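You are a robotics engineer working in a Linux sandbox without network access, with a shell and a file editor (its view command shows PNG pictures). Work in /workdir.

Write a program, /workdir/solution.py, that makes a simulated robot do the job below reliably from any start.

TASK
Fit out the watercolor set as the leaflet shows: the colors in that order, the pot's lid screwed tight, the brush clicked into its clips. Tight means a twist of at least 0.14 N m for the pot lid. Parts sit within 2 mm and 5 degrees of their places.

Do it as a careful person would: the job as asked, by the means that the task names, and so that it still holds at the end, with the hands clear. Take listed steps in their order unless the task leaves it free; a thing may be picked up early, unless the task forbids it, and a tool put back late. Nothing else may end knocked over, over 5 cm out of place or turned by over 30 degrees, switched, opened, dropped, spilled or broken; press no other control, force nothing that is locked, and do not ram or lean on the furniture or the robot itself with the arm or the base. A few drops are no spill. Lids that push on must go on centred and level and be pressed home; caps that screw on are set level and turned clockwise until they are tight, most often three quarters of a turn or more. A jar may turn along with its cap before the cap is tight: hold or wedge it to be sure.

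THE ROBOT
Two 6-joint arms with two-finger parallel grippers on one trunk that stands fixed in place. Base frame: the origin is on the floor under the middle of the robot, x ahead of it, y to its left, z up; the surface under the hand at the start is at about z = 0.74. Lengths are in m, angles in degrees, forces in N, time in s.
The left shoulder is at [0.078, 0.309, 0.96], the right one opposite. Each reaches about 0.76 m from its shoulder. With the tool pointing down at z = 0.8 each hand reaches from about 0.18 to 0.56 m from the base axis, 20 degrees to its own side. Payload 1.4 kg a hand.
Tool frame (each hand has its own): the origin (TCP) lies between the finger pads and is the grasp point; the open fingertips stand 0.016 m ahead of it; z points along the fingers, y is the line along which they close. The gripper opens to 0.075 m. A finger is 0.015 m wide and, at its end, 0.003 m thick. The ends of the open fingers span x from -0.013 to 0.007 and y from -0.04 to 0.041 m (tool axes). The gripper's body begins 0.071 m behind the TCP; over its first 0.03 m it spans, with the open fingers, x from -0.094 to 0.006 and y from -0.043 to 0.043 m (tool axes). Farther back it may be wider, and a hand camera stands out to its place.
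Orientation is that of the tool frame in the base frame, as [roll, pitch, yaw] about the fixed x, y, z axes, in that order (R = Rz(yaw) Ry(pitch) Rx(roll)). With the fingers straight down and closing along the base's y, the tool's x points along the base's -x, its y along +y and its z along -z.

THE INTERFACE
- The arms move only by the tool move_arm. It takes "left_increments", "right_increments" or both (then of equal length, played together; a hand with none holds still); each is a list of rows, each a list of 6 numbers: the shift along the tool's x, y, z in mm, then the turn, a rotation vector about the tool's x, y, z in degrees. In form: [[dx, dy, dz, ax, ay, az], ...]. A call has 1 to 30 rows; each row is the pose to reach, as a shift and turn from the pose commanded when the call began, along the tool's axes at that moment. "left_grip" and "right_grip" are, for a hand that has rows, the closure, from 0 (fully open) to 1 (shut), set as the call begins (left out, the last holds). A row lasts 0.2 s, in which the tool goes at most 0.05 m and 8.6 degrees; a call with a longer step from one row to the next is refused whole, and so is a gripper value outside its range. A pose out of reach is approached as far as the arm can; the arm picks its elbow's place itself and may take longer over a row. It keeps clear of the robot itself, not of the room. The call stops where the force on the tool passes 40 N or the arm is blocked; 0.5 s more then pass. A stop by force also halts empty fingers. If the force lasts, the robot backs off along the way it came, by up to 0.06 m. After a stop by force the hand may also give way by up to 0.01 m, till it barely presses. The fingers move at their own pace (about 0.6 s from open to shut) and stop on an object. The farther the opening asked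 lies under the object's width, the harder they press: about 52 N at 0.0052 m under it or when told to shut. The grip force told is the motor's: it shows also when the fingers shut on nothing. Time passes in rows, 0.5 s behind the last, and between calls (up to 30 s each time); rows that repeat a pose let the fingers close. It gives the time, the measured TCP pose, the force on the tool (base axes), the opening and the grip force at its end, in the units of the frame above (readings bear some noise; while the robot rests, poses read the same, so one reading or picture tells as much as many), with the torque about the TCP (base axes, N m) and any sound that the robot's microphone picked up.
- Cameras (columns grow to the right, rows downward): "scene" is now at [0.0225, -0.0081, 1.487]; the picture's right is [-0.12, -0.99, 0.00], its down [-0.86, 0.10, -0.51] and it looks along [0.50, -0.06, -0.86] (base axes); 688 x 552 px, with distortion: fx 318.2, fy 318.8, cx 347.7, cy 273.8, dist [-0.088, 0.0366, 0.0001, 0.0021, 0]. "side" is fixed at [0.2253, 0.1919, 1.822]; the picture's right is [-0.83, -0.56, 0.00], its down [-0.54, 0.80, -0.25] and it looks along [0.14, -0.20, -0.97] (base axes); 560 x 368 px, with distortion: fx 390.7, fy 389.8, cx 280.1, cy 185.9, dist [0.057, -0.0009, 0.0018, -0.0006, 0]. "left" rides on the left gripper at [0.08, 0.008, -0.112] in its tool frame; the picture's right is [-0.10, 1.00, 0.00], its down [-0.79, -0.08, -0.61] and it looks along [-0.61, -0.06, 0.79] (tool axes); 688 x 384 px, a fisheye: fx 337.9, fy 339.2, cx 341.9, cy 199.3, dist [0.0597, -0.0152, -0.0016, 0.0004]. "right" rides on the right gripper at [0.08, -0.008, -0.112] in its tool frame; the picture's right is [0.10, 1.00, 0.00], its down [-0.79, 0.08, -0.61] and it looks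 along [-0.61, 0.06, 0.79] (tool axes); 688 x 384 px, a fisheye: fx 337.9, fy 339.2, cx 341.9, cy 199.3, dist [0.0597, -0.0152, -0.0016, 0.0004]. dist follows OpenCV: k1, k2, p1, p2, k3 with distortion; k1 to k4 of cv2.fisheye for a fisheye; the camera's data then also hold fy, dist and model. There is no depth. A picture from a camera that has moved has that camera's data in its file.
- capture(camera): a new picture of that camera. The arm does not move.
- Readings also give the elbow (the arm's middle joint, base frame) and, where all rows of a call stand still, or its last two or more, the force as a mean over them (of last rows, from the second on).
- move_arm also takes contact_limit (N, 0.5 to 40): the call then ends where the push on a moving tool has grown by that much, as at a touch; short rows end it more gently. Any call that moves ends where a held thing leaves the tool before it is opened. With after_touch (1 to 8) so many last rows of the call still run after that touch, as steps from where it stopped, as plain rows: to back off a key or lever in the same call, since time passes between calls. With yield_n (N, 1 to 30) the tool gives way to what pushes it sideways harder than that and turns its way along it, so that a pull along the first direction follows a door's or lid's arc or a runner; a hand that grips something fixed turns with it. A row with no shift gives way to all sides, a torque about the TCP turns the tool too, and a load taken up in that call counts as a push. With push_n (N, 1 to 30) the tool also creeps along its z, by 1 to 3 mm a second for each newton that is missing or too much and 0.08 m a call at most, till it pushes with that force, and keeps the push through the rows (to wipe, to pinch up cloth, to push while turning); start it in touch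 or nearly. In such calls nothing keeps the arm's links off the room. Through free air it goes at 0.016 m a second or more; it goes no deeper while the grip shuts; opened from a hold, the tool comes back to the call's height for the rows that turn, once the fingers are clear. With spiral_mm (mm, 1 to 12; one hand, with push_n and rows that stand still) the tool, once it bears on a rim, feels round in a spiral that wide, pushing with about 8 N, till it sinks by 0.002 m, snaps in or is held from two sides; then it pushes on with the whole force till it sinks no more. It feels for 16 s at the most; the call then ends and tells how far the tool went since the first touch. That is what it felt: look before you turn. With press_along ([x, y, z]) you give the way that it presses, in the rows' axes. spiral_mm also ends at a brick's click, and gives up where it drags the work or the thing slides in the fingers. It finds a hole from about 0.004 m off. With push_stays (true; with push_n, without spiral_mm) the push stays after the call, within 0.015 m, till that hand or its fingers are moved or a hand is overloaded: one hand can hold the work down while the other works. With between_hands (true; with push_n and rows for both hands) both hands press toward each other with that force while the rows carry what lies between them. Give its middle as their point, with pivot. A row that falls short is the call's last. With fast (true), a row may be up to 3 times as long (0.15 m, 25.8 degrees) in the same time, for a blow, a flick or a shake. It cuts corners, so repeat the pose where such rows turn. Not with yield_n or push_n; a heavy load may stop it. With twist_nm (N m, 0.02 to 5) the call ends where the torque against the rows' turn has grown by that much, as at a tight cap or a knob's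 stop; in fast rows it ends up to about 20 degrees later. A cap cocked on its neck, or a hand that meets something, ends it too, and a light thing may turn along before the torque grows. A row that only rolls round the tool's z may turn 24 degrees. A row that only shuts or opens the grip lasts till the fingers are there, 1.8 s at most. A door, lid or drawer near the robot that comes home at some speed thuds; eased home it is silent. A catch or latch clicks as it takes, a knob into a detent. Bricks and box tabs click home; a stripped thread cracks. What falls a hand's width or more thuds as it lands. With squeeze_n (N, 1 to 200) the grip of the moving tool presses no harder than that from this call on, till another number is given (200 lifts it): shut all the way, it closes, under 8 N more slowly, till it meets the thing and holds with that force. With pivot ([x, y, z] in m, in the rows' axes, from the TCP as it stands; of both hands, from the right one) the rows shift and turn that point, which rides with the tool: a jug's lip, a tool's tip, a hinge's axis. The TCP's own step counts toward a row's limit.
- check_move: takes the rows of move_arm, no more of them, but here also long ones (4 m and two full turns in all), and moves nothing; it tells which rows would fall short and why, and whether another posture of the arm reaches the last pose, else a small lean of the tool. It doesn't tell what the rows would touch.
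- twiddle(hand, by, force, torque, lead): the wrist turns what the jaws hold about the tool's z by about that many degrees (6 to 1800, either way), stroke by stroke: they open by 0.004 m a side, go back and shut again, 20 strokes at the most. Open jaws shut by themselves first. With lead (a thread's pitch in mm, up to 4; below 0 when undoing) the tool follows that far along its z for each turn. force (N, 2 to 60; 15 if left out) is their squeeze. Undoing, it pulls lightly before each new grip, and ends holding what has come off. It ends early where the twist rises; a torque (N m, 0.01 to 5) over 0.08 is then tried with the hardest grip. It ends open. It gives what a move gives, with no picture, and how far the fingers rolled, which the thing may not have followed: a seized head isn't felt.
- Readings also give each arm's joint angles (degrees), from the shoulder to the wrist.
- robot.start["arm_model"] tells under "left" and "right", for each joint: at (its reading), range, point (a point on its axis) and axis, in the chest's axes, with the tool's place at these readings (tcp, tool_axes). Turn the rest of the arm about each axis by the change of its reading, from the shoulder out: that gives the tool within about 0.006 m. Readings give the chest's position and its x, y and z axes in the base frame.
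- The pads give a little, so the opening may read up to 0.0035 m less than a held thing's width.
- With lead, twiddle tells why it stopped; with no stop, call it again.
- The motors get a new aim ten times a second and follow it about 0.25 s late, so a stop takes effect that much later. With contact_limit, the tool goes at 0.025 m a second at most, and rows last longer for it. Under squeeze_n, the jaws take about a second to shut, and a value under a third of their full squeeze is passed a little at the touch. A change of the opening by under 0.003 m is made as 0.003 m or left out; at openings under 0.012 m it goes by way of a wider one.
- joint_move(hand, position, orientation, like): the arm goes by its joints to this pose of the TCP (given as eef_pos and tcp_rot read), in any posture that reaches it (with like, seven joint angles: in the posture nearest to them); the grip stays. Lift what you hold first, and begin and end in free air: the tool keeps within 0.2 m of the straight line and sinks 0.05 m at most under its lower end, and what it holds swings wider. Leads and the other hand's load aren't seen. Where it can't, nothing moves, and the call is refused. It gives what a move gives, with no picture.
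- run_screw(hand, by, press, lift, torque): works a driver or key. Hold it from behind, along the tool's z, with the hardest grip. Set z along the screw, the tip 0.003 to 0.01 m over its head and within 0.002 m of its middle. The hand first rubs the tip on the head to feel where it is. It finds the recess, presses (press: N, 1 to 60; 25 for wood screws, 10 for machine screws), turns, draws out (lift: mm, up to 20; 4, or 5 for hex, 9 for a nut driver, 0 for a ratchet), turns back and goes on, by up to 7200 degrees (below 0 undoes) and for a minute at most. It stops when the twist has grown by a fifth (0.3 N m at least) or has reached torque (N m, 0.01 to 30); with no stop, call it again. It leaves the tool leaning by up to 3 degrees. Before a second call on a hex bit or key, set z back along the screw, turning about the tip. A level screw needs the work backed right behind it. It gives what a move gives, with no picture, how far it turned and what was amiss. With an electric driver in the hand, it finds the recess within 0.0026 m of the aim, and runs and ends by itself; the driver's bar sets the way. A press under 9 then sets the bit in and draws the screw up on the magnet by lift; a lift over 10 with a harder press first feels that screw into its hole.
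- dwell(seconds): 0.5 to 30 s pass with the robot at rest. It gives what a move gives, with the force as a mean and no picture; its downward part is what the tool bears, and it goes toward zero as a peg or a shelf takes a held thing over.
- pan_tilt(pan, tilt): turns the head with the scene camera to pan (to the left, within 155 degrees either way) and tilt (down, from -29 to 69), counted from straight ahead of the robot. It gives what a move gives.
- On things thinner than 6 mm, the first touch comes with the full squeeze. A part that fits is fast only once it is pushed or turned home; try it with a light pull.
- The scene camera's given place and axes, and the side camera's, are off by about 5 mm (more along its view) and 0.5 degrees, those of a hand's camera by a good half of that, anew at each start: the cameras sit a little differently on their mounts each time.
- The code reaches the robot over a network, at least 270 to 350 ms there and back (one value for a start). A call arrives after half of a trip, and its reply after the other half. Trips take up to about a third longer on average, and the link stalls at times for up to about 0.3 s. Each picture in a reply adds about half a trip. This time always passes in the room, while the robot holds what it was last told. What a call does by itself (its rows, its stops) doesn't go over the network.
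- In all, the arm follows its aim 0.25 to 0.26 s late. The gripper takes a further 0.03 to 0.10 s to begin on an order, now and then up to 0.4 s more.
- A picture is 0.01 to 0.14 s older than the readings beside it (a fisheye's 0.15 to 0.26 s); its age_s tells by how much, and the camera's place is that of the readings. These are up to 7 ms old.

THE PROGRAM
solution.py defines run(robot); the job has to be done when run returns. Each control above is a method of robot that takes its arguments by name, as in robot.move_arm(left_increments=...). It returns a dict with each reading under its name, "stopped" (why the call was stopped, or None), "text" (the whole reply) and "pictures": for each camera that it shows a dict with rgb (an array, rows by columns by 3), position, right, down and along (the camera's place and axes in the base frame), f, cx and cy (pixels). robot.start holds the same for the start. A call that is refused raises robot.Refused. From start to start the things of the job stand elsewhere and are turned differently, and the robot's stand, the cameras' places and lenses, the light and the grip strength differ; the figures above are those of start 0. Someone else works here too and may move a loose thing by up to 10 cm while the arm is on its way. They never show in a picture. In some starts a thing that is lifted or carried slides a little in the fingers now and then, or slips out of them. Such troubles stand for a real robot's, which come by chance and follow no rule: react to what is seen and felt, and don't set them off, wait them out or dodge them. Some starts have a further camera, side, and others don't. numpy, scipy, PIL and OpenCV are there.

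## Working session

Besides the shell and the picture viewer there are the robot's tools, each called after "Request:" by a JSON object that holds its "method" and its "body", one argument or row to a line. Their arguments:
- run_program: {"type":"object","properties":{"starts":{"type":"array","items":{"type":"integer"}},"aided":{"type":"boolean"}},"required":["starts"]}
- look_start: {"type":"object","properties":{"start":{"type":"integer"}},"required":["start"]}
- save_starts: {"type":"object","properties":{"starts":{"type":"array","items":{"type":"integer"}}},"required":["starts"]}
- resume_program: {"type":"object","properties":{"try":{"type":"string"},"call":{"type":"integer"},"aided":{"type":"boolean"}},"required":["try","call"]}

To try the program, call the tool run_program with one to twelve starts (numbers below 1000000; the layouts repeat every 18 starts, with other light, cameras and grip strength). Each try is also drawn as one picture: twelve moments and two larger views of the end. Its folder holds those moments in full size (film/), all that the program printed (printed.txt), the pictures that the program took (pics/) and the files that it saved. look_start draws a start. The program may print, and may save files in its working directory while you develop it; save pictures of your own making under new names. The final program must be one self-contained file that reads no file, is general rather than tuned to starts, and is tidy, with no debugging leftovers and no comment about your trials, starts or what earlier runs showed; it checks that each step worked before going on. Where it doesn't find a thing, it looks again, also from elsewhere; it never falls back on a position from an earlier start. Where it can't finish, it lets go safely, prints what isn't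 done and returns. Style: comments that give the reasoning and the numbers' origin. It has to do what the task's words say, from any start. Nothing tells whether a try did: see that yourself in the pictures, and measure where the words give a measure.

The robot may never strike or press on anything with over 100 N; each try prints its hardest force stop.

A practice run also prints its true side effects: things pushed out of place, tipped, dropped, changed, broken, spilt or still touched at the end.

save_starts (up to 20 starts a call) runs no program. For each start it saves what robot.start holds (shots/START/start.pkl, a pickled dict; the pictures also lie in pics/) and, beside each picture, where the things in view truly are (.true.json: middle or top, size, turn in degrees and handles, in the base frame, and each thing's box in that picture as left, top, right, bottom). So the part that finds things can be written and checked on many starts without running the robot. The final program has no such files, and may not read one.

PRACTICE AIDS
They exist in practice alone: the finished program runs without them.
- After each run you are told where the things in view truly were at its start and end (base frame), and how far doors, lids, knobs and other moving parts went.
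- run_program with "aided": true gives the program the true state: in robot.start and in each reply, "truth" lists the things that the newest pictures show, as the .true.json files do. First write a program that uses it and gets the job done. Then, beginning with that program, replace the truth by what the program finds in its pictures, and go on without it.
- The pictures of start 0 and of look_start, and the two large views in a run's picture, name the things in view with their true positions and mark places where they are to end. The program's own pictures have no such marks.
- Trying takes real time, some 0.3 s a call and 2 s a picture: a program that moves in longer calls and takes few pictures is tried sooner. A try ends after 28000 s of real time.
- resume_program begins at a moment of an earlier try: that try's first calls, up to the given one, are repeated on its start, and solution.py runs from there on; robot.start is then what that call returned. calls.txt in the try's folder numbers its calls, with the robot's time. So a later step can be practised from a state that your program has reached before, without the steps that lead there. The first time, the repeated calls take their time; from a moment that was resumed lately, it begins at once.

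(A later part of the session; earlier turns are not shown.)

```bash
cd /workdir && cat src/p7_terrain.py src/p7b_plan.py
```

```text
# ----------------------------------------------------------------------------
# What is in the way
# ----------------------------------------------------------------------------

TALLEST = 0.06      # the pot on a board, and 6 mm to spare


def hand_points(opening, side):
    """Points on the fingertips, and points on the rest of the gripper and its camera."""
    tips, body = [], []
    for z in (15.85, 13, 10, 6, 2, -3, -9, -16, -25, -37, -50, -62):
        back, thickness = (np.interp(-z, -FINGER[:, 0], FINGER[:, k]) for k in (1, 2))
        half = opening / MM / 2 + np.array([0, thickness])
        across = np.linspace(back, 7, 5 if z > -20 else 7)
        (tips if z > -20 else body).append(grid(across, np.r_[half, -half], [z]))
    body.append(grid(np.linspace(-94, 6, 7), np.linspace(-56, 56, 8), [-71, -101]))
    body.append(grid([-80, -44, -8], [-36, 0, 36], [-135, -170]))
    body.append(np.array([88, 8 * side, -122]) + apply(ry(-37.7), grid(*[[-14, 0, 14]] * 3)))
    body.append(grid([20, 40, 60], [0], [-125]))
    return np.vstack(tips) * MM, np.vstack(body) * MM


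class Terrain:
    """The height of whatever stands on each spot of the table."""

    CELL = 2 * MM
    XS, YS = np.arange(0.0, 1.0, CELL), np.arange(-0.8, 0.8, CELL)

    def __init__(self, heights=None):
        self.heights = np.full((len(self.XS), len(self.YS)), TABLE, np.float32) if heights is None else heights.copy()
        self.grown = {}

    def cells(self, points):
        return (points[..., :2] - (self.XS[0], self.YS[0])) / self.CELL

    def add(self, T, solids):
        for solid in solids:
            corners = apply(T, solid.corners)
            mask = np.zeros(self.heights.shape, np.uint8)
            cv2.fillConvexPoly(mask, cv2.convexHull(np.round(self.cells(corners)[:, ::-1] * 8).astype(np.int32)), 1, shift=3)
            self.heights[mask > 0] = np.maximum(self.heights[mask > 0], corners[:, 2].max())
        self.grown = {}
        return self

    def grown_by(self, margin):
        """The greatest height within margin of each cell."""
        size = 2 * int(round(margin / self.CELL)) + 1
        if size not in self.grown:
            self.grown[size] = cv2.dilate(self.heights, cv2.getStructuringElement(cv2.MORPH_ELLIPSE, (size, size)))
        return self.grown[size]

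    def under(self, points, margin):
        i, j = np.moveaxis(np.round(self.cells(np.nan_to_num(points))).astype(int), -1, 0)
        return self.grown_by(margin)[np.clip(i, 0, len(self.XS) - 1), np.clip(j, 0, len(self.YS) - 1)]

    def clearance(self, poses, points, margin):
        """How high the points, carried by each pose, stay over everything within margin."""
        placed = apply(poses, points)
        return (placed[..., 2] - self.under(placed, margin)).min(-1)


def furnishings(picture):
    """The leaflet, the wall and the shirts: large patches in the head's picture that are neither green
    nor wood. Seen from above and the front, each such patch covers the thing's foot."""
    terrain = Terrain()
    spots = grid(Terrain.XS, Terrain.YS, [TABLE])
    plan = tones(sample(picture.smooth, picture.project(spots))).reshape(len(Terrain.XS), -1, 3)
    plan = plan - np.median(plan[plan[..., 0] < np.percentile(plan[..., 0], 10)], 0)
    yellow = (plan[..., 0] > 0.15) & (plan[..., 1] > 0.5)
    green = opened(plan[..., 0] < 0.07, 0.03)
    _, patches, stats, _ = cv2.connectedComponentsWithStats(green * (plan[..., 2] > -0.9))
    large = np.isin(patches, 1 + np.flatnonzero(stats[1:, cv2.CC_STAT_AREA] > 0.1 * stats[1:, cv2.CC_STAT_AREA].max()))
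    top = cv2.fillConvexPoly(np.zeros_like(green), cv2.convexHull(cv2.findNonZero(large.astype(np.uint8))), 1)
    pale = (plan[..., 0] > 0.08) & (plan[..., 1] < 0.02) & (Terrain.XS[:, None] > 0.55) & (top > 0)
    for mask, width, height in ((yellow, 0.06, 0.07), (pale, 0.13, 0.35)):
        thick = cv2.morphologyEx(mask.astype(np.uint8), cv2.MORPH_OPEN, np.ones((3, 3), np.uint8))
        outlines, _ = cv2.findContours(thick, cv2.RETR_EXTERNAL, cv2.CHAIN_APPROX_SIMPLE)
        filled = cv2.drawContours(np.zeros_like(thick), outlines, -1, 1, -1)
        filled = cv2.morphologyEx(filled, cv2.MORPH_CLOSE, np.ones((9, 9), np.uint8))
        # A rack that lies before the leaflet is as pale, but much narrower.
        large = Terrain(np.float32(opened(filled, width))).grown_by(width / 8) * opened(filled, 0.06)
        terrain.heights[large > 0] = TABLE + height
    return terrain


def clear_of_robot(poses, points):
    """How far the points stay from the robot's own platform, mast and shoulders."""
    x, y, z = np.moveaxis(apply(poses, points), -1, 0)
    return np.min([np.maximum(x - 0.17, z - 0.86), np.hypot(x, y) - 0.09, np.hypot(x - 0.06, np.abs(y) - 0.3) - 0.07], 0).min(-1)


def rise(arm, T, height):
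    """Joint angles that lift the hand from T by a height, or by as much of it as the arm can.
    Where it is at the end of a joint, it draws in toward its foot or away from it as it rises."""
    inward = unit((arm.kin.foot - T[:3, 3]) * (1, 1, 0))
    share = np.linspace(0, 1, 5)[:, None]
    for part, draw in grid((1, 0.6, 0.3), (0, 0.3, -0.3, 0.7, -0.7)):
        q = arm.joints_for(shifts(part * height * (share * UP + draw * share ** 2 * inward)) @ T)
        if arm.kin.room(q).min() > min(0, arm.kin.room(q[0]) - 1):
            return q
    return q[:1]


def route(arm, goal, terrain, load=None, height=12 * MM):
    """A path of joint angles from where the arm is to a pose, lifted as far as it takes to keep
    the hand and its load that height over everything on the way."""
    if arm.kin.room(arm.joints_for(goal)) < -4:
        raise Trouble("that is out of the %s arm's reach" % arm.name)
    points = np.vstack([*hand_points(arm.opening, arm.side), *([] if load is None else [load])])
    ends = np.array([arm.hand, goal])
    allowed = np.minimum(terrain.clearance(ends, points, 8 * MM) - MM, height)
    share, best = np.linspace(0, 1, 41)[:, None], (-np.inf, None)
    # Where lifting the ends isn't enough, the shoulder leans back in between.
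    for lean, lift in grid((0, 8, 18), (0, 0.015, 0.03, 0.045, 0.06, 0.08, 0.11, 0.15)):
        up, down = (rise(arm, T, max(ends[:, 2, 3].min() + lift - T[2, 3], 0)) for T in ends)
        up[0] = arm.q
        across = up[-1] + share * (down[-1] - up[-1]) - np.sin(np.pi * share) * rad([0, lean, 0, 0, 0, 0])
        poses = arm.hand_at(across)
        placed = apply(poses, points)
        # Close to either end the hand may be as low as it is there.
        away = np.array([np.linalg.norm(placed - placed[end], axis=-1).max(-1) for end in (0, -1)])
        needed = np.minimum(height, (allowed[:, None] + np.maximum(away - 4 * MM, 0)).min(0))
        short = max((needed - terrain.clearance(poses, points, 8 * MM)).max(), 0)
        # Things may have been moved since they were seen, so a long way leads over the tallest of them.
        far = np.linalg.norm((poses[:, None] - ends)[..., :2, 3], axis=-1).min(1) > 0.05
        low = max(TABLE + TALLEST - placed[far, :, 2].min(initial=1), 0)
        if short < 0.7 * height and clear_of_robot(poses, points).min() > -0.01 and arm.kin.room(across).min() > -7:
            best = max(best, (-short - 0.05 * low, np.vstack([up[1:], across[4:-1:4], down[::-1]])), key=lambda way: way[0])
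        if best[0] == 0:
            break
    if best[1] is None:
        raise Trouble("the %s arm has no way there" % arm.name)
    return best[1]
# ----------------------------------------------------------------------------
# Choosing the arm, the grasp and the way
# ----------------------------------------------------------------------------

def approach(hand):
    """The way in which a hand comes to a part: from above, square to the line on which it closes."""
    return unit(UP - hand[..., :3, 1] * hand[..., 2, 1, None])


def effort(arm, hands, opening, terrain, give=0.0):
    """How awkward each of many poses of the hand is, with these fingers; infinite if it can't be had.
    The fingertips may dip into the terrain by `give`."""
    cost = np.full(len(hands), np.inf)
    able = np.flatnonzero((hands[:, 2, 2] < -0.45) & (np.abs(hands[:, 2, 1]) < 0.65))
    room = np.min([arm.kin.room(arm.joints_for(shifts(approach(hands[able]) * height) @ hands[able]))
                   for height in (0, 0.04)], 0)
    able, room = able[room > 2], room[room > 2]
    hands = hands[able]
    tips, body = hand_points(opening, arm.side)
    lifted = raised(hands, give)
    free = (terrain.clearance(lifted, tips, 2 * MM) > 0.5 * MM) & (terrain.clearance(hands, body, 4 * MM) > 3 * MM)
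    free &= clear_of_robot(hands, body) > 0.01
    cramped = (terrain.clearance(lifted, tips, 6 * MM) < 0.5 * MM) + 2.0 * (terrain.clearance(hands, body, 14 * MM) < 10 * MM)
    # The camera sees the fingertips' surroundings best from steeply above.
    grazing = angle_between(hands[:, :3, :3] @ (arm.lens[:3, 3] - (0, 0, 0.012)), UP)
    awkward = ((np.maximum(grazing - 30, 0) / 30) ** 2 + (angle_between(hands[:, :3, 2], -UP) / 45) ** 2
               + (hands[:, 2, 1] / 0.3) ** 2 + (np.maximum(15 - room, 0) / 8) ** 2 + cramped)
    cost[able[free]] = awkward[free]
    return cost


def efforts(arms, part, grasps, poses, terrain, placing):
    """The effort for each arm, grasp, pose of the part and symmetry. On the block the fingertips come
    within 2 mm of the rims, which is less than a part's height is known to."""
    looks = (poses[:, None] @ part.symmetries).reshape(-1, 4, 4)
    give = 2 * MM if placing else 4 * MM * (terrain.under(apply(poses[0], part.middle), 0) > TABLE + 0.012)
    costs = [[effort(arm, looks @ grasp.hand, grasp.loose if placing else grasp.wide, terrain, give)
              for grasp in grasps] for arm in arms]
    return np.reshape(costs, (len(arms), len(grasps), len(poses), -1))


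class Transfer:
    """An arm takes a part, which lies at `start` as the grasp sees it, and sets it down at `end`.
    `last` tells whether that is the goal; `held` is the part's pose in the hand's frame."""

    def __init__(self, part, arm, grasp, start, end, last, cost):
        self.part, self.arm, self.grasp, self.start, self.end = part, arm, grasp, start, end
        self.last, self.cost = last, cost
        self.held = inv(grasp.hand)


def first_transfer(arms, part, grasps, stops, goal, terrain, fitting=0):
    """The first transfer on the cheapest way from where the part lies to the goal, with up to three of
    the stops on the way for a new grasp. None if there is no way. Fitting a part in wants an easy
    posture most, taking it less, and setting it down on the table least. `fitting` is what the way into
    the goal costs for each arm, grasp and symmetry."""
    starts, ends = np.concatenate([part.T[None], stops]), np.concatenate([stops, goal[None]])
    taking = 0.6 * efforts(arms, part, grasps, starts, terrain, False)
    placing = efforts(arms, part, grasps, ends, terrain, True)
    placing[:, :, -1] = np.maximum(placing[:, :, -1], fitting)
    placing += np.reshape([grasp.cost for grasp in grasps], (-1, 1, 1))
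    placing[:, :, :-1] *= 0.3
    # Each setback shuffles the costs more, so that what has failed isn't tried over and over.
    chance = np.random.default_rng(part.setbacks)
    for costs in (taking[:, :, :1], placing[:, :, -1:]):
        costs += part.setbacks * chance.random((len(arms), len(grasps), 1, 1))
    to_go = np.r_[np.full(len(stops), np.inf), 0]
    for _ in range(3):
        onward = (placing.min(-1) + to_go).min(-1)
        to_go[:-1] = 2.5 + (taking[:, :, 1:].min(-1) + onward[..., None]).min((0, 1))
    total = taking[:, :, :1].min(-1) + placing.min(-1) + to_go
    a, g, k = np.unravel_index(total.argmin(), total.shape)
    if np.isinf(total.min()):
        return None
    return Transfer(part, arms[a], grasps[g], part.T @ part.symmetries[taking[a, g, 0].argmin()],
                    ends[k] @ part.symmetries[placing[a, g, k].argmin()], k == len(stops), total.min())


def footprint(part):
    """Points that fill the part's bounding box, about 8 mm apart."""
    low, high = part.corners.min(0), part.corners.max(0)
    return grid(*[np.linspace(a, b, int((b - a) / (8 * MM)) + 2) for a, b in zip(low, high)])


def free_places(part, ways, terrain, top, count):
    """Up to count poses in which the part lies in one of the ways on a flat, free spot of the table or
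    of a board, 15 mm from anything else and from any edge. Those near the table's middle go first."""
    ways = ways @ shift(-part.middle)
    ways = shifts(-apply(ways, part.corners)[..., 2].min(1)[:, None] * UP) @ ways
    spots = grid(np.arange(0.24, 0.62, 0.025), np.arange(-0.35, 0.36, 0.025), [0])
    poses = (shifts(spots)[:, None] @ ways).reshape(-1, 4, 4)
    points = apply(poses, footprint(part))
    high = terrain.under(points, 15 * MM).max(1)
    low = -Terrain(-terrain.heights * top).under(points, 15 * MM).max(1)
    poses = (shifts(high[:, None] * UP) @ poses)[(high - low < MM) & (high < TABLE + 0.01)]
    far = np.linalg.norm(poses[:, :2, 3] - (0.38, 0), axis=1) + np.random.default_rng(0).uniform(0, 0.3, len(poses))
    return poses[np.argsort(far)[:count]]


def pulling(arm, part, terrain, top):
    """How to draw a part that lies too far off toward an arm with the shut fingertips on its top: how
    near that brings it, the hand's pose and the pull. None if the arm can't."""
    corners = apply(part.T, part.corners)
    # A long part is drawn by its nearer end, so that it swings round to point at the arm.
    spots = apply(part.T, part.middle + np.outer((-1, 1), np.maximum(np.ptp(part.corners, axis=0) / 2 - 0.028, 0)))
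    spot = np.r_[min(spots, key=lambda p: np.linalg.norm(p - arm.kin.foot))[:2], corners[:, 2].max()]
    yaw, pitch, roll = grid(heading(spot - arm.kin.foot) + np.arange(-30, 31, 10), np.arange(20, 69, 3), np.arange(-105, 106, 15)).T
    hands = hand_pose((0, 0, 0), yaw, pitch, roll)
    tips, body = hand_points(0, arm.side)
    placed = apply(hands, tips)
    hands[:, :3, 3] = spot - placed[np.arange(len(hands)), placed[..., 2].argmin(1)]
    hands = hands[(arm.kin.room(arm.joints_for(hands)) > 0) & (terrain.clearance(hands, body, 4 * MM) > 4 * MM)]
    edge = Terrain(np.where(top, terrain.heights, 1))
    best = None
    for way, length in grid(np.arange(0, 360, 15), (0.03, 0.05, 0.07, 0.1, 0.13)) if len(hands) else []:
        pull = rz(way)[:3, 0] * length
        left = max(np.linalg.norm((spot + pull - arm.kin.foot)[:2]), 0.57) + 0.1 * length
        steps = shifts(np.linspace(0.2, 1, 5)[:, None] * pull)
        if best is not None and left >= best[0]:
            continue
        if edge.under(apply(steps @ part.T, footprint(part)), 4 * MM).max() > corners[:, 2].min() + 4 * MM:
            continue
        room = np.minimum(arm.kin.room(arm.joints_for(hands)), arm.kin.room(arm.joints_for(steps[-1] @ hands)))
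        clear = np.min([terrain.clearance(step @ hands, body, 4 * MM) for step in np.r_[FLAT, steps]], 0)
        ease = np.minimum(room, (clear - 4 * MM) / MM)
        if ease.max() > 0:
            best = left, hands[ease.argmax()], pull
    return best
```

```bash
cd /workdir && cat src/p8_bench.py src/p9_hands.py
```

```text
# ----------------------------------------------------------------------------
# The bench: what is known about the scene, and looking at it
# ----------------------------------------------------------------------------

GUESTS = (RACK, CAKE)


class Bench:
    def __init__(self, robot):
        self.robot = robot
        self.arms = [Arm(robot, name) for name in SIDE]
        self.busy = None            # the arm that is out over the table
        self.load = None            # the Transfer whose part it holds
        self.block = None
        self.block_lost = False
        self.fixed = Terrain()
        self.top = None             # the cells of the table's top
        self.parts = []
        self.chance = np.random.default_rng(0)      # so that a second look differs from the first

    def terrain(self, without=None):
        terrain = Terrain(self.fixed.heights).add(self.block, BLOCK.solids)
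        for part in self.parts:
            if part is not without and part.T is not None:
                terrain.add(part.T, [CAKE_CORE] if part.seat is not None and part.shape is CAKE else part.shape.solids)
        return terrain

    def unexplored(self):
        """The terrain where the loose things may be anywhere."""
        return Terrain(np.maximum(self.fixed.heights, TABLE + TALLEST))

    def screens(self, without=None):
        """The solids of the parts, which hide edges from the camera."""
        return [(part.T, solid) for part in self.parts if part.T is not None and part is not without
                and np.linalg.norm(part.centre - self.block[:3, 3]) < 0.15 for solid in part.shape.solids]

    # -- getting about

    @staticmethod
    def rest_pose(arm):
        return hand_pose((0.22, 0.5 * arm.side, 0.97), 50 * arm.side)

    def travel(self, arm, goal, terrain, **options):
        """Brings an arm and its load to a pose, once the other arm is out of its way."""
        if self.busy is not arm:
            self.park()
        self.busy = arm
        load = None if self.load is None else apply(self.load.held, footprint(self.load.part))
        arm.swing(route(arm, goal, terrain, load), **options)

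    def reaches(self, arm, viewpoint, terrain):
        """Goes to one of several viewpoints, if there is a way to it."""
        try:
            self.travel(arm, viewpoint, terrain, opening=0.075)
        except Trouble:
            if arm.astray:
                raise
            return False
        return True

    def park(self):
        arm = self.busy
        if arm is not None:
            self.travel(arm, self.rest_pose(arm), self.unexplored() if self.top is None else self.terrain())
            arm.restart(arm.q)
            self.busy = None

    @staticmethod
    def airy(arm, poses, terrain, opening=0.075, margin=15 * MM):
        """Those of the poses that the arm can take with room to spare, and their joint angles."""
        poses = poses[arm.kin.room(arm.joints_for(poses)) > margin / (3 * MM)]
        points = np.vstack(hand_points(opening, arm.side))
        poses = poses[(terrain.clearance(poses, points, 1.6 * margin) > margin) & (clear_of_robot(poses, points) > 0.02)]
        return poses, arm.joints_for(poses)

    # -- looking

    def viewpoints(self, arm, target, terrain, distances=(0.21, 0.25, 0.29, 0.33)):
        """Poses from which the target shows clear of the fingers, and their joint angles."""
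        yaw, pitch, distance = grid(np.arange(-180, 180, 15), (-15, 0, 10, 20, 30, 40), distances).T
        poses = hand_pose((0, 0, 0), yaw, pitch)
        cameras = poses @ arm.lens
        sight = cameras[:, :3, :3] @ unit(np.array([0, -0.25, 1]))
        poses[:, :3, 3] = target - distance[:, None] * sight - cameras[:, :3, 3]
        return self.airy(arm, poses, terrain)

    def beside(self, arm, hand, part, opening, terrain):
        """A pose near the hand's and turned like it, from which the part shows at about 28 degrees to
        how it does from there. The two views tell its depth, and the arm's errors are alike in both."""
        steps = np.arange(-0.1, 0.101, 0.02)
        poses, _ = self.airy(arm, shifts(grid(steps, steps, (0.005, 0.025, 0.05))) @ hand, terrain, opening, 9 * MM)
        if not len(poses):
            return raised(hand, 0.01)
        view, corners = arm.view(opening), apply(part.T, part.corners)
        worth = np.array([view.worth(corners, T @ arm.lens).mean() for T in poses])
        parallax = angle_between((poses @ arm.lens)[:, :3, 3] - part.centre, (hand @ arm.lens)[:3, 3] - part.centre)
        return poses[np.argmax(worth * np.minimum(parallax, 28) - 30 * np.linalg.norm((poses - hand)[:, :3, 3], axis=1))]

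    def survey(self, arm, spots, count, earlier=()):
        """Pictures that together best show what the earlier ones leave unseen of the spots."""
        terrain, view = self.unexplored(), arm.view(0.075)
        x, y, z, yaw, pitch = grid(np.arange(0.22, 0.7, 0.045), np.arange(-0.15, 0.5, 0.05) * arm.side, (0.86, 0.92),
                                   np.arange(-150, 151, 30), (-20, 0, 20, 35)).T
        poses = shifts(np.c_[x, y, z]) @ hand_pose((0, 0, 0), yaw, pitch)
        poses, q = self.airy(arm, poses[self.chance.random(len(poses)) < 0.5], terrain)
        worth = np.array([view.worth(spots, T @ arm.lens) for T in poses])
        seen, chosen, pictures = sum(picture.worth(spots) for picture in earlier), [], []
        for _ in range(count):
            chosen.append(np.exp(-seen - worth).sum(1).argmin())
            seen = seen + worth[chosen[-1]]
            worth[np.linalg.norm(poses[:, :3, 3] - poses[chosen[-1], :3, 3], axis=1) < 0.05] = 0
        while chosen:
            nearest = min(chosen, key=lambda i: np.abs(q[i] - arm.q).max())
            chosen.remove(nearest)
            if self.reaches(arm, poses[nearest], terrain):
                pictures.append(arm.look())
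                show("survey", pictures[-1])
        return pictures

    def table_spots(self):
        spots = grid(np.arange(0.17, 0.76, 0.03), np.arange(-0.51, 0.52, 0.03), [TABLE])
        off = self.fixed if self.top is None else Terrain(np.where(self.top, TABLE, 1))
        return spots[off.under(spots, 0) < TABLE + 0.01]

    def survey_side(self, arm, earlier):
        spots = self.table_spots()
        return self.survey(arm, spots[spots[:, 1] * arm.side > -0.04], 7, earlier)

    def sight(self, picture, screens):
        """The block's pose as a hand's picture shows it. The arms' errors come to some 3 mm and a degree,
        so a block that shows three times as far off has been moved."""
        fits = []
        shape = BLOCK.bearing([(part.seat, part.shape) for part in self.parts
                               if part.T is not None and part.seat is not None and part.shape in GUESTS])
        for radii in ((10, 7, 5, 3, 2, 2), (4, 3, 2, 2), None):
            fits.append(block_in_view(picture, self.block, 4, screens, shape) if radii is None else
                        Fit(shape, self.block, [picture], loosely(self.block, 4, 0.6), radii, screens, STEADY))
            # Where the load hides most of the block, a shadow may pass for an edge; so nearness counts too.
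            fits[-1].merit = fits[-1].support - (np.linalg.norm((fits[-1].T - self.block)[:3, 3]) / 0.02) ** 2
            if fits[-1].merit > 0.7:
                break
        fit = max(fits, key=lambda f: f.merit)
        off = to_twist(inv(self.block) @ fit.T) / sigmas(1, 1)
        note("sight %.2f/%d" % (fit.support, fit.seen), off)
        if fit.support < 0.45 or np.linalg.norm(off[:3]) > 10 or np.linalg.norm(off[3:]) > 3.5:
            show("noblock", picture, (BLOCK, fit.T, screens))
            self.block_lost = True
            raise Trouble("the block doesn't show where it was")
        return fit.T

    # -- finding

    def find_block(self):
        """Looks for the block with the head's camera. Returns the picture that shows it."""
        self.park()
        for pan, tilt in ((0, 58), (-15, 50), (15, 50), (0, 66)):
            self.robot.pan_tilt(pan=pan, tilt=tilt)
            scene = Picture(self.robot.capture(camera="scene")["pictures"]["scene"])
            fit = block_in_scene(scene)
            if fit is not None:
                break
        else:
            raise Trouble("the block is nowhere to be seen")
        T = shift(fit.T[0, 3], fit.T[1, 3], TABLE) @ rz(heading(fit.T[:3, 0]))
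        note("block %.2f" % fit.support, T[:3, 3] / MM, heading(T[:3, 0]))
        show("scene", scene, (BLOCK, T))
        # The arms are calibrated against the first estimate, so that stands unless the block was moved.
        if self.block is None or np.abs(apply(T - self.block, BLOCK.solids[0].corners)).max() > 3.5 * MM:
            self.block = T
            for part in self.parts:
                if part.seat is not None:
                    part.T = T @ part.seat
        self.block_lost = False
        return scene

    def calibrate(self, arm):
        """Looks at the block from postures as unlike as can be, to learn where the hand truly is.
        Returns the pictures, or none if they don't agree."""
        terrain = self.unexplored()
        tried, sightings, pictures, arm.errors = [], [], [], Arm.USUAL
        for _ in range(8):
            poses, q = self.viewpoints(arm, self.block[:3, 3], terrain)
            if tried:
                i = np.linalg.norm((q[:, None] - tried) * (2, 2, 2, 2, 2, 1), axis=-1).min(1).argmax()
            else:
                i = np.abs(q - np.median(q, 0)).sum(1).argmin()
            tried.append(q[i])
            if not self.reaches(arm, poses[i], terrain):
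                continue
            first, picture = arm.picture is None, arm.look()
            if first:
                arm.lens = lens_from_fingers(arm.lens, [(picture, arm.opening)])
            fit = block_in_view(picture, self.block, 4 if sightings else 8)
            if fit.support > 0.55 and fit.seen > 100:
                seen = inv(picture.T) @ fit.T
                sightings.append((arm.q, arm.way, self.block @ inv(seen), adjoint(seen) @ fit.spread @ adjoint(seen).T))
                left_over = arm.calibrate(sightings)
                picture.T = sightings[-1][2]
                pictures.append(picture)
        note("calibrated", arm.name, len(sightings), left_over if sightings else "")
        return pictures if len(sightings) >= 5 and np.sort(left_over)[-2] < 2.5 else []

    def explore(self):
        """Calibrates each arm and looks over its side of the table. Then finds the boards and the parts."""
        for arm in self.arms:
            arm.restart(arm.joints_for(self.rest_pose(arm)))
        self.fixed = furnishings(self.find_block())
        pictures = []
        for arm in self.arms:
            for _ in range(4):
                block, own = self.block, self.calibrate(arm)
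                own += self.survey_side(arm, pictures + own) if own else []
                self.find_block()
                if own and self.block is block:
                    break
            else:
                raise Trouble("the %s hand's camera doesn't show the block" % arm.name)
            arm.green[:] = table_green(own)
            pictures += own
        self.map_table(pictures)
        keep("pictures", pictures, self)
        locate(self.parts, pictures, self.terrain(), self.top)
        for part in self.parts:
            if part.shape is BRUSH and part.T is not None and part.centre[2] > self.fixed.under(part.centre, 0) + 9 * MM:
                self.fixed.add(part.flat(part.T), RESTS)

    def map_table(self, pictures):
        """Notes the table's free top, the boards on it and the shirts' edges, which the head's picture missed."""
        plan = plan_view(pictures, TABLE + 8 * MM)
        _, patches = cv2.connectedComponents(opened((plan[..., 0] > 0.2) & (plan[..., 1] > 0.65), 6 * MM))
        shirts = np.isin(patches, patches[self.fixed.heights > TABLE + 0.01]) & (patches > 0)
        self.fixed = Terrain(np.maximum(self.fixed.heights, Terrain(TABLE + np.float32(0.03) * shirts).grown_by(4 * MM)))
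        self.top = table_top(plan) & (self.fixed.grown_by(12 * MM) < TABLE + 0.01)
        off_block = Terrain().add(self.block, BLOCK.solids).grown_by(8 * MM) < TABLE + MM
        for T, solids in boards_in(plan, self.top & off_block):
            self.fixed.add(T, solids)

    def find(self, part):
        """Looks for a lost part: round where it was last, then all over the table."""
        if part.last_seen is not None:
            spots = self.table_spots()
            spots = spots[np.linalg.norm((spots - part.last_seen)[:, :2], axis=1) < 0.13]
            arm = min(self.arms, key=lambda arm: np.linalg.norm(part.last_seen - arm.kin.foot) - 0.1 * (arm is self.busy))
            locate(self.parts, self.survey(arm, spots, 4), self.terrain(), self.top)
        if part.T is None:
            pictures = []
            for arm in sorted(self.arms, key=lambda arm: arm is not self.busy):
                pictures += self.survey_side(arm, pictures)
            for other in self.parts:
                other.T = None if other.seat is None else other.T
            locate(self.parts, pictures, self.terrain(), self.top)
        if part.T is None:
            part.last_seen = None
            raise Trouble("the %s is nowhere to be seen" % part.name)
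# ----------------------------------------------------------------------------
# Handling the parts
# ----------------------------------------------------------------------------

class Hands(Bench):
    def inspect(self, part, arm, hand, opening):
        """Brings the hand to a pose over the part, and returns the part's pose as it shows from there and
        from beside. If it isn't about where it was thought to be, the caller's plan is void."""
        terrain, pictures = self.terrain(), []
        for view in (self.beside(arm, hand, part, opening, terrain), hand):
            self.travel(arm, view, terrain, opening=opening)
            pictures.append(arm.look())
        ground, screens = self.terrain(part), self.screens(part) + [(self.block, BLOCK.solids[0])]
        fit = part.refine(part.T[None], pictures, screens=screens)
        if fit.merit < 0.55:
            fit = max(fit, part.search(part.centre, pictures, ground, screens=screens), key=lambda f: f.merit)
        fit = max([fit] + [part.refine((fit.T @ flip)[None], pictures, screens=screens) for flip in part.flips],
                  key=lambda f: f.support)
        fit = part.levelled(fit, pictures, ground, screens=screens)
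        T = part.squared(part.spun_like(fit.T, part.T))
        moved = to_twist(shift(-part.middle) @ inv(part.T) @ T @ shift(part.middle))
        note("inspect", part.name, "merit %.2f %.2f" % (fit.merit, fit.last_support), moved / sigmas(1, 1),
             "foot %.1f" % (apply(T, part.corners)[:, 2].min() / MM))
        show("aside", pictures[0], (part.shape, fit.T, screens))
        show("over", pictures[1], (part.shape, fit.T, screens))
        if fit.merit < 0.36 or fit.last_support < 0.38 or part.mistaken(fit.T, pictures):
            part.missed_at.append(part.centre)
            part.T = part.seat = None
            raise Trouble("the %s isn't where it was" % part.name)
        part.lies(T, ground)
        if np.linalg.norm(moved[:3]) > 10 * MM or np.linalg.norm(moved[3:]) > rad(12):
            raise Trouble("the %s lies otherwise than was thought" % part.name)
        return T

    def in_hand(self, move):
        """Looks how the part sits in the fingers. Returns the picture and whether the part shows in it."""
        part, arm = move.part, move.arm
        picture = arm.look()
        fit = part.between_pads(arm.hand, move.held, picture)
        note("in hand %.2f %.2f" % (fit.merit, fit.support), to_twist(inv(arm.hand) @ fit.T @ inv(move.held)) / sigmas(1, 1))
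        show("held", picture, (part.shape, fit.T))
        shown = fit.support > 0.36 and abs(arm.opening - move.grasp.width + MM) < 3.5 * MM
        if shown:
            move.held = part.spun_like(inv(arm.hand) @ fit.T, move.held)
        return picture, shown

    def take(self, move):
        """Picks a part up, and grips it anew if the fingers have come too deep or not deep enough."""
        part, arm, grasp = move.part, move.arm, move.grasp
        spin, way = inv(part.T) @ move.start, approach(move.start @ grasp.hand)
        over = shift(way * (grasp.bite + 0.022))
        hand = self.inspect(part, arm, over @ move.start @ grasp.hand, grasp.wide) @ spin @ grasp.hand
        for _ in range(3):
            arm.settle(hand, way, min(2.5 * MM, (grasp.wide - grasp.width) / 3), 1.5 * MM)
            arm.grip(0.0, squeeze_n=part.squeeze)
            note("closed %.1f of %.0f" % (arm.opening / MM, grasp.width / MM), to_twist(inv(hand) @ arm.hand) / sigmas(1, 1))
            if abs(arm.opening - grasp.width + MM) > 3.5 * MM:
                break
            # The pads square the part up and centre it; only its place between them is as the hand came to it.
            move.held = from_twist(to_twist(inv(arm.hand) @ hand) * (1, 0, 1, 0, 1, 0)) @ inv(grasp.hand)
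            if not self.in_hand(move)[1]:
                break
            hand = arm.hand @ move.held @ grasp.hand
            miss = apply(arm.hand, (0, 0, 0.012)) - apply(hand, (0, 0, 0.012))
            note("bite off %.1f" % (-miss @ way / MM), miss / MM)
            if -max(2.5 * MM, grasp.bite / 4) < miss @ way < max(3.5 * MM, grasp.bite / 4) and np.linalg.norm(miss) < 7 * MM:
                self.load, part.T = move, None
                arm.glide(shift(way * 0.015) @ arm.hand, step=4 * MM)
                return
            arm.grip(grasp.wide)
        arm.grip(grasp.wide)
        arm.glide(over @ arm.hand)
        raise Trouble("the fingers don't get hold of the %s" % part.name)

    def carry(self, move, T):
        """Brings the held part to a pose. Returns a picture from there."""
        self.travel(move.arm, T @ inv(move.held), self.terrain())
        picture, shown = self.in_hand(move)
        if not shown:
            raise Trouble("the %s doesn't sit in the fingers" % move.part.name)
        return picture

    def block_under(self, move, picture):
        """The block's pose in a picture with the held part before it."""
        T = move.arm.hand @ move.held
        return self.sight(picture, self.screens() + [(T, solid) for solid in move.part.shape.solids])

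    def let_go(self, move):
        arm = move.arm
        move.part.lies(arm.hand @ move.held, self.terrain())
        arm.grip(move.grasp.loose)
        self.load = None
        arm.glide(shift(approach(arm.hand) * (move.grasp.bite + 0.022)) @ arm.hand, step=4 * MM)

    def lay(self, move):
        """Sets the held part down on the table, 4 mm deeper than that is thought to be."""
        self.carry(move, raised(move.end, 0.02))
        move.arm.glide(raised(move.end, -4 * MM) @ inv(move.held), step=3 * MM)
        self.let_go(move)

    def put_aside(self, move):
        """Sets the held part down on the nearest free spot that suits the grasp."""
        part, terrain = move.part, self.terrain()
        places = free_places(part, part.resting, terrain, self.top, 400)
        costs = efforts([move.arm], part, [move.grasp], places, terrain, True)[0, 0]
        costs += 5 * np.linalg.norm((places - move.arm.hand)[:, None, :3, 3], axis=-1)
        costs += 5 * (np.abs(places[:, None, 2, 2] - part.resting[0, 2, 2]) > 0.5)
        if not np.isfinite(costs).any():
            raise Trouble("there is no room for the %s" % part.name)
        i, k = np.unravel_index(costs.argmin(), costs.shape)
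        move.end = places[i] @ part.symmetries[k]
        self.travel(move.arm, raised(move.end, 0.02) @ inv(move.held), terrain)
        self.in_hand(move)
        move.arm.glide(raised(move.end, -4 * MM) @ inv(move.held), step=3 * MM)
        self.let_go(move)

    def drag(self, part):
        """Draws a part that no grasp reaches nearer, with the shut fingertips pressed on its top."""
        terrain = self.terrain(part)
        ways = [(pulling(arm, part, terrain, self.top), arm) for arm in self.arms]
        ways = [(*way, arm) for way, arm in ways if way is not None]
        if not ways:
            part.T = None
            raise Trouble("the %s is out of reach" % part.name)
        _, hand, pull, arm = min(ways, key=lambda way: way[0])
        planned = part.centre
        T = self.inspect(part, arm, raised(hand, 0.025), 0.0)
        hand = shift(apply(T, part.middle) - planned) @ hand
        note("drag", arm.name, pull / MM, np.degrees(arm.joints_for(hand)))
        arm.settle(raised(hand, 4 * MM), UP, 3 * MM, 3 * MM)
        arm.press([shift(share * pull) @ hand for share in (0, 0.02, 0.04)], 4)
        note("pressed", (arm.hand - hand)[:3, 3] / MM, arm.reply[arm.name + "_force"])
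        arm.press([shift(share * pull) @ hand for share in np.linspace(0.05, 1, 8)], 4)
        note("pulled", (arm.hand - hand)[:3, 3] / MM, arm.reply[arm.name + "_force"])
        show("pulled", arm.look())
        arm.glide(raised(arm.hand, 0.03))
        part.lies(shift(pull) @ T, terrain)

    def recover(self):
        """Makes ready for a new attempt: the hands empty and clear, their aims and the block's place known."""
        arm, move = self.busy, self.load
        if move is not None and arm.opening < move.grasp.width - 5 * MM:
            move.part.last_seen, self.load = arm.hand[:3, 3], None
        if arm is not None and arm.astray:
            if self.load is None and arm.opening > 5 * MM:
                arm.send([arm.aim], arm.opening + 8 * MM)
            arm.glide(raised(arm.hand, 0.035))
            arm.restart(arm.q)
        if self.block_lost:
            self.find_block()
        if self.load is not None:
            self.put_aside(move)
```

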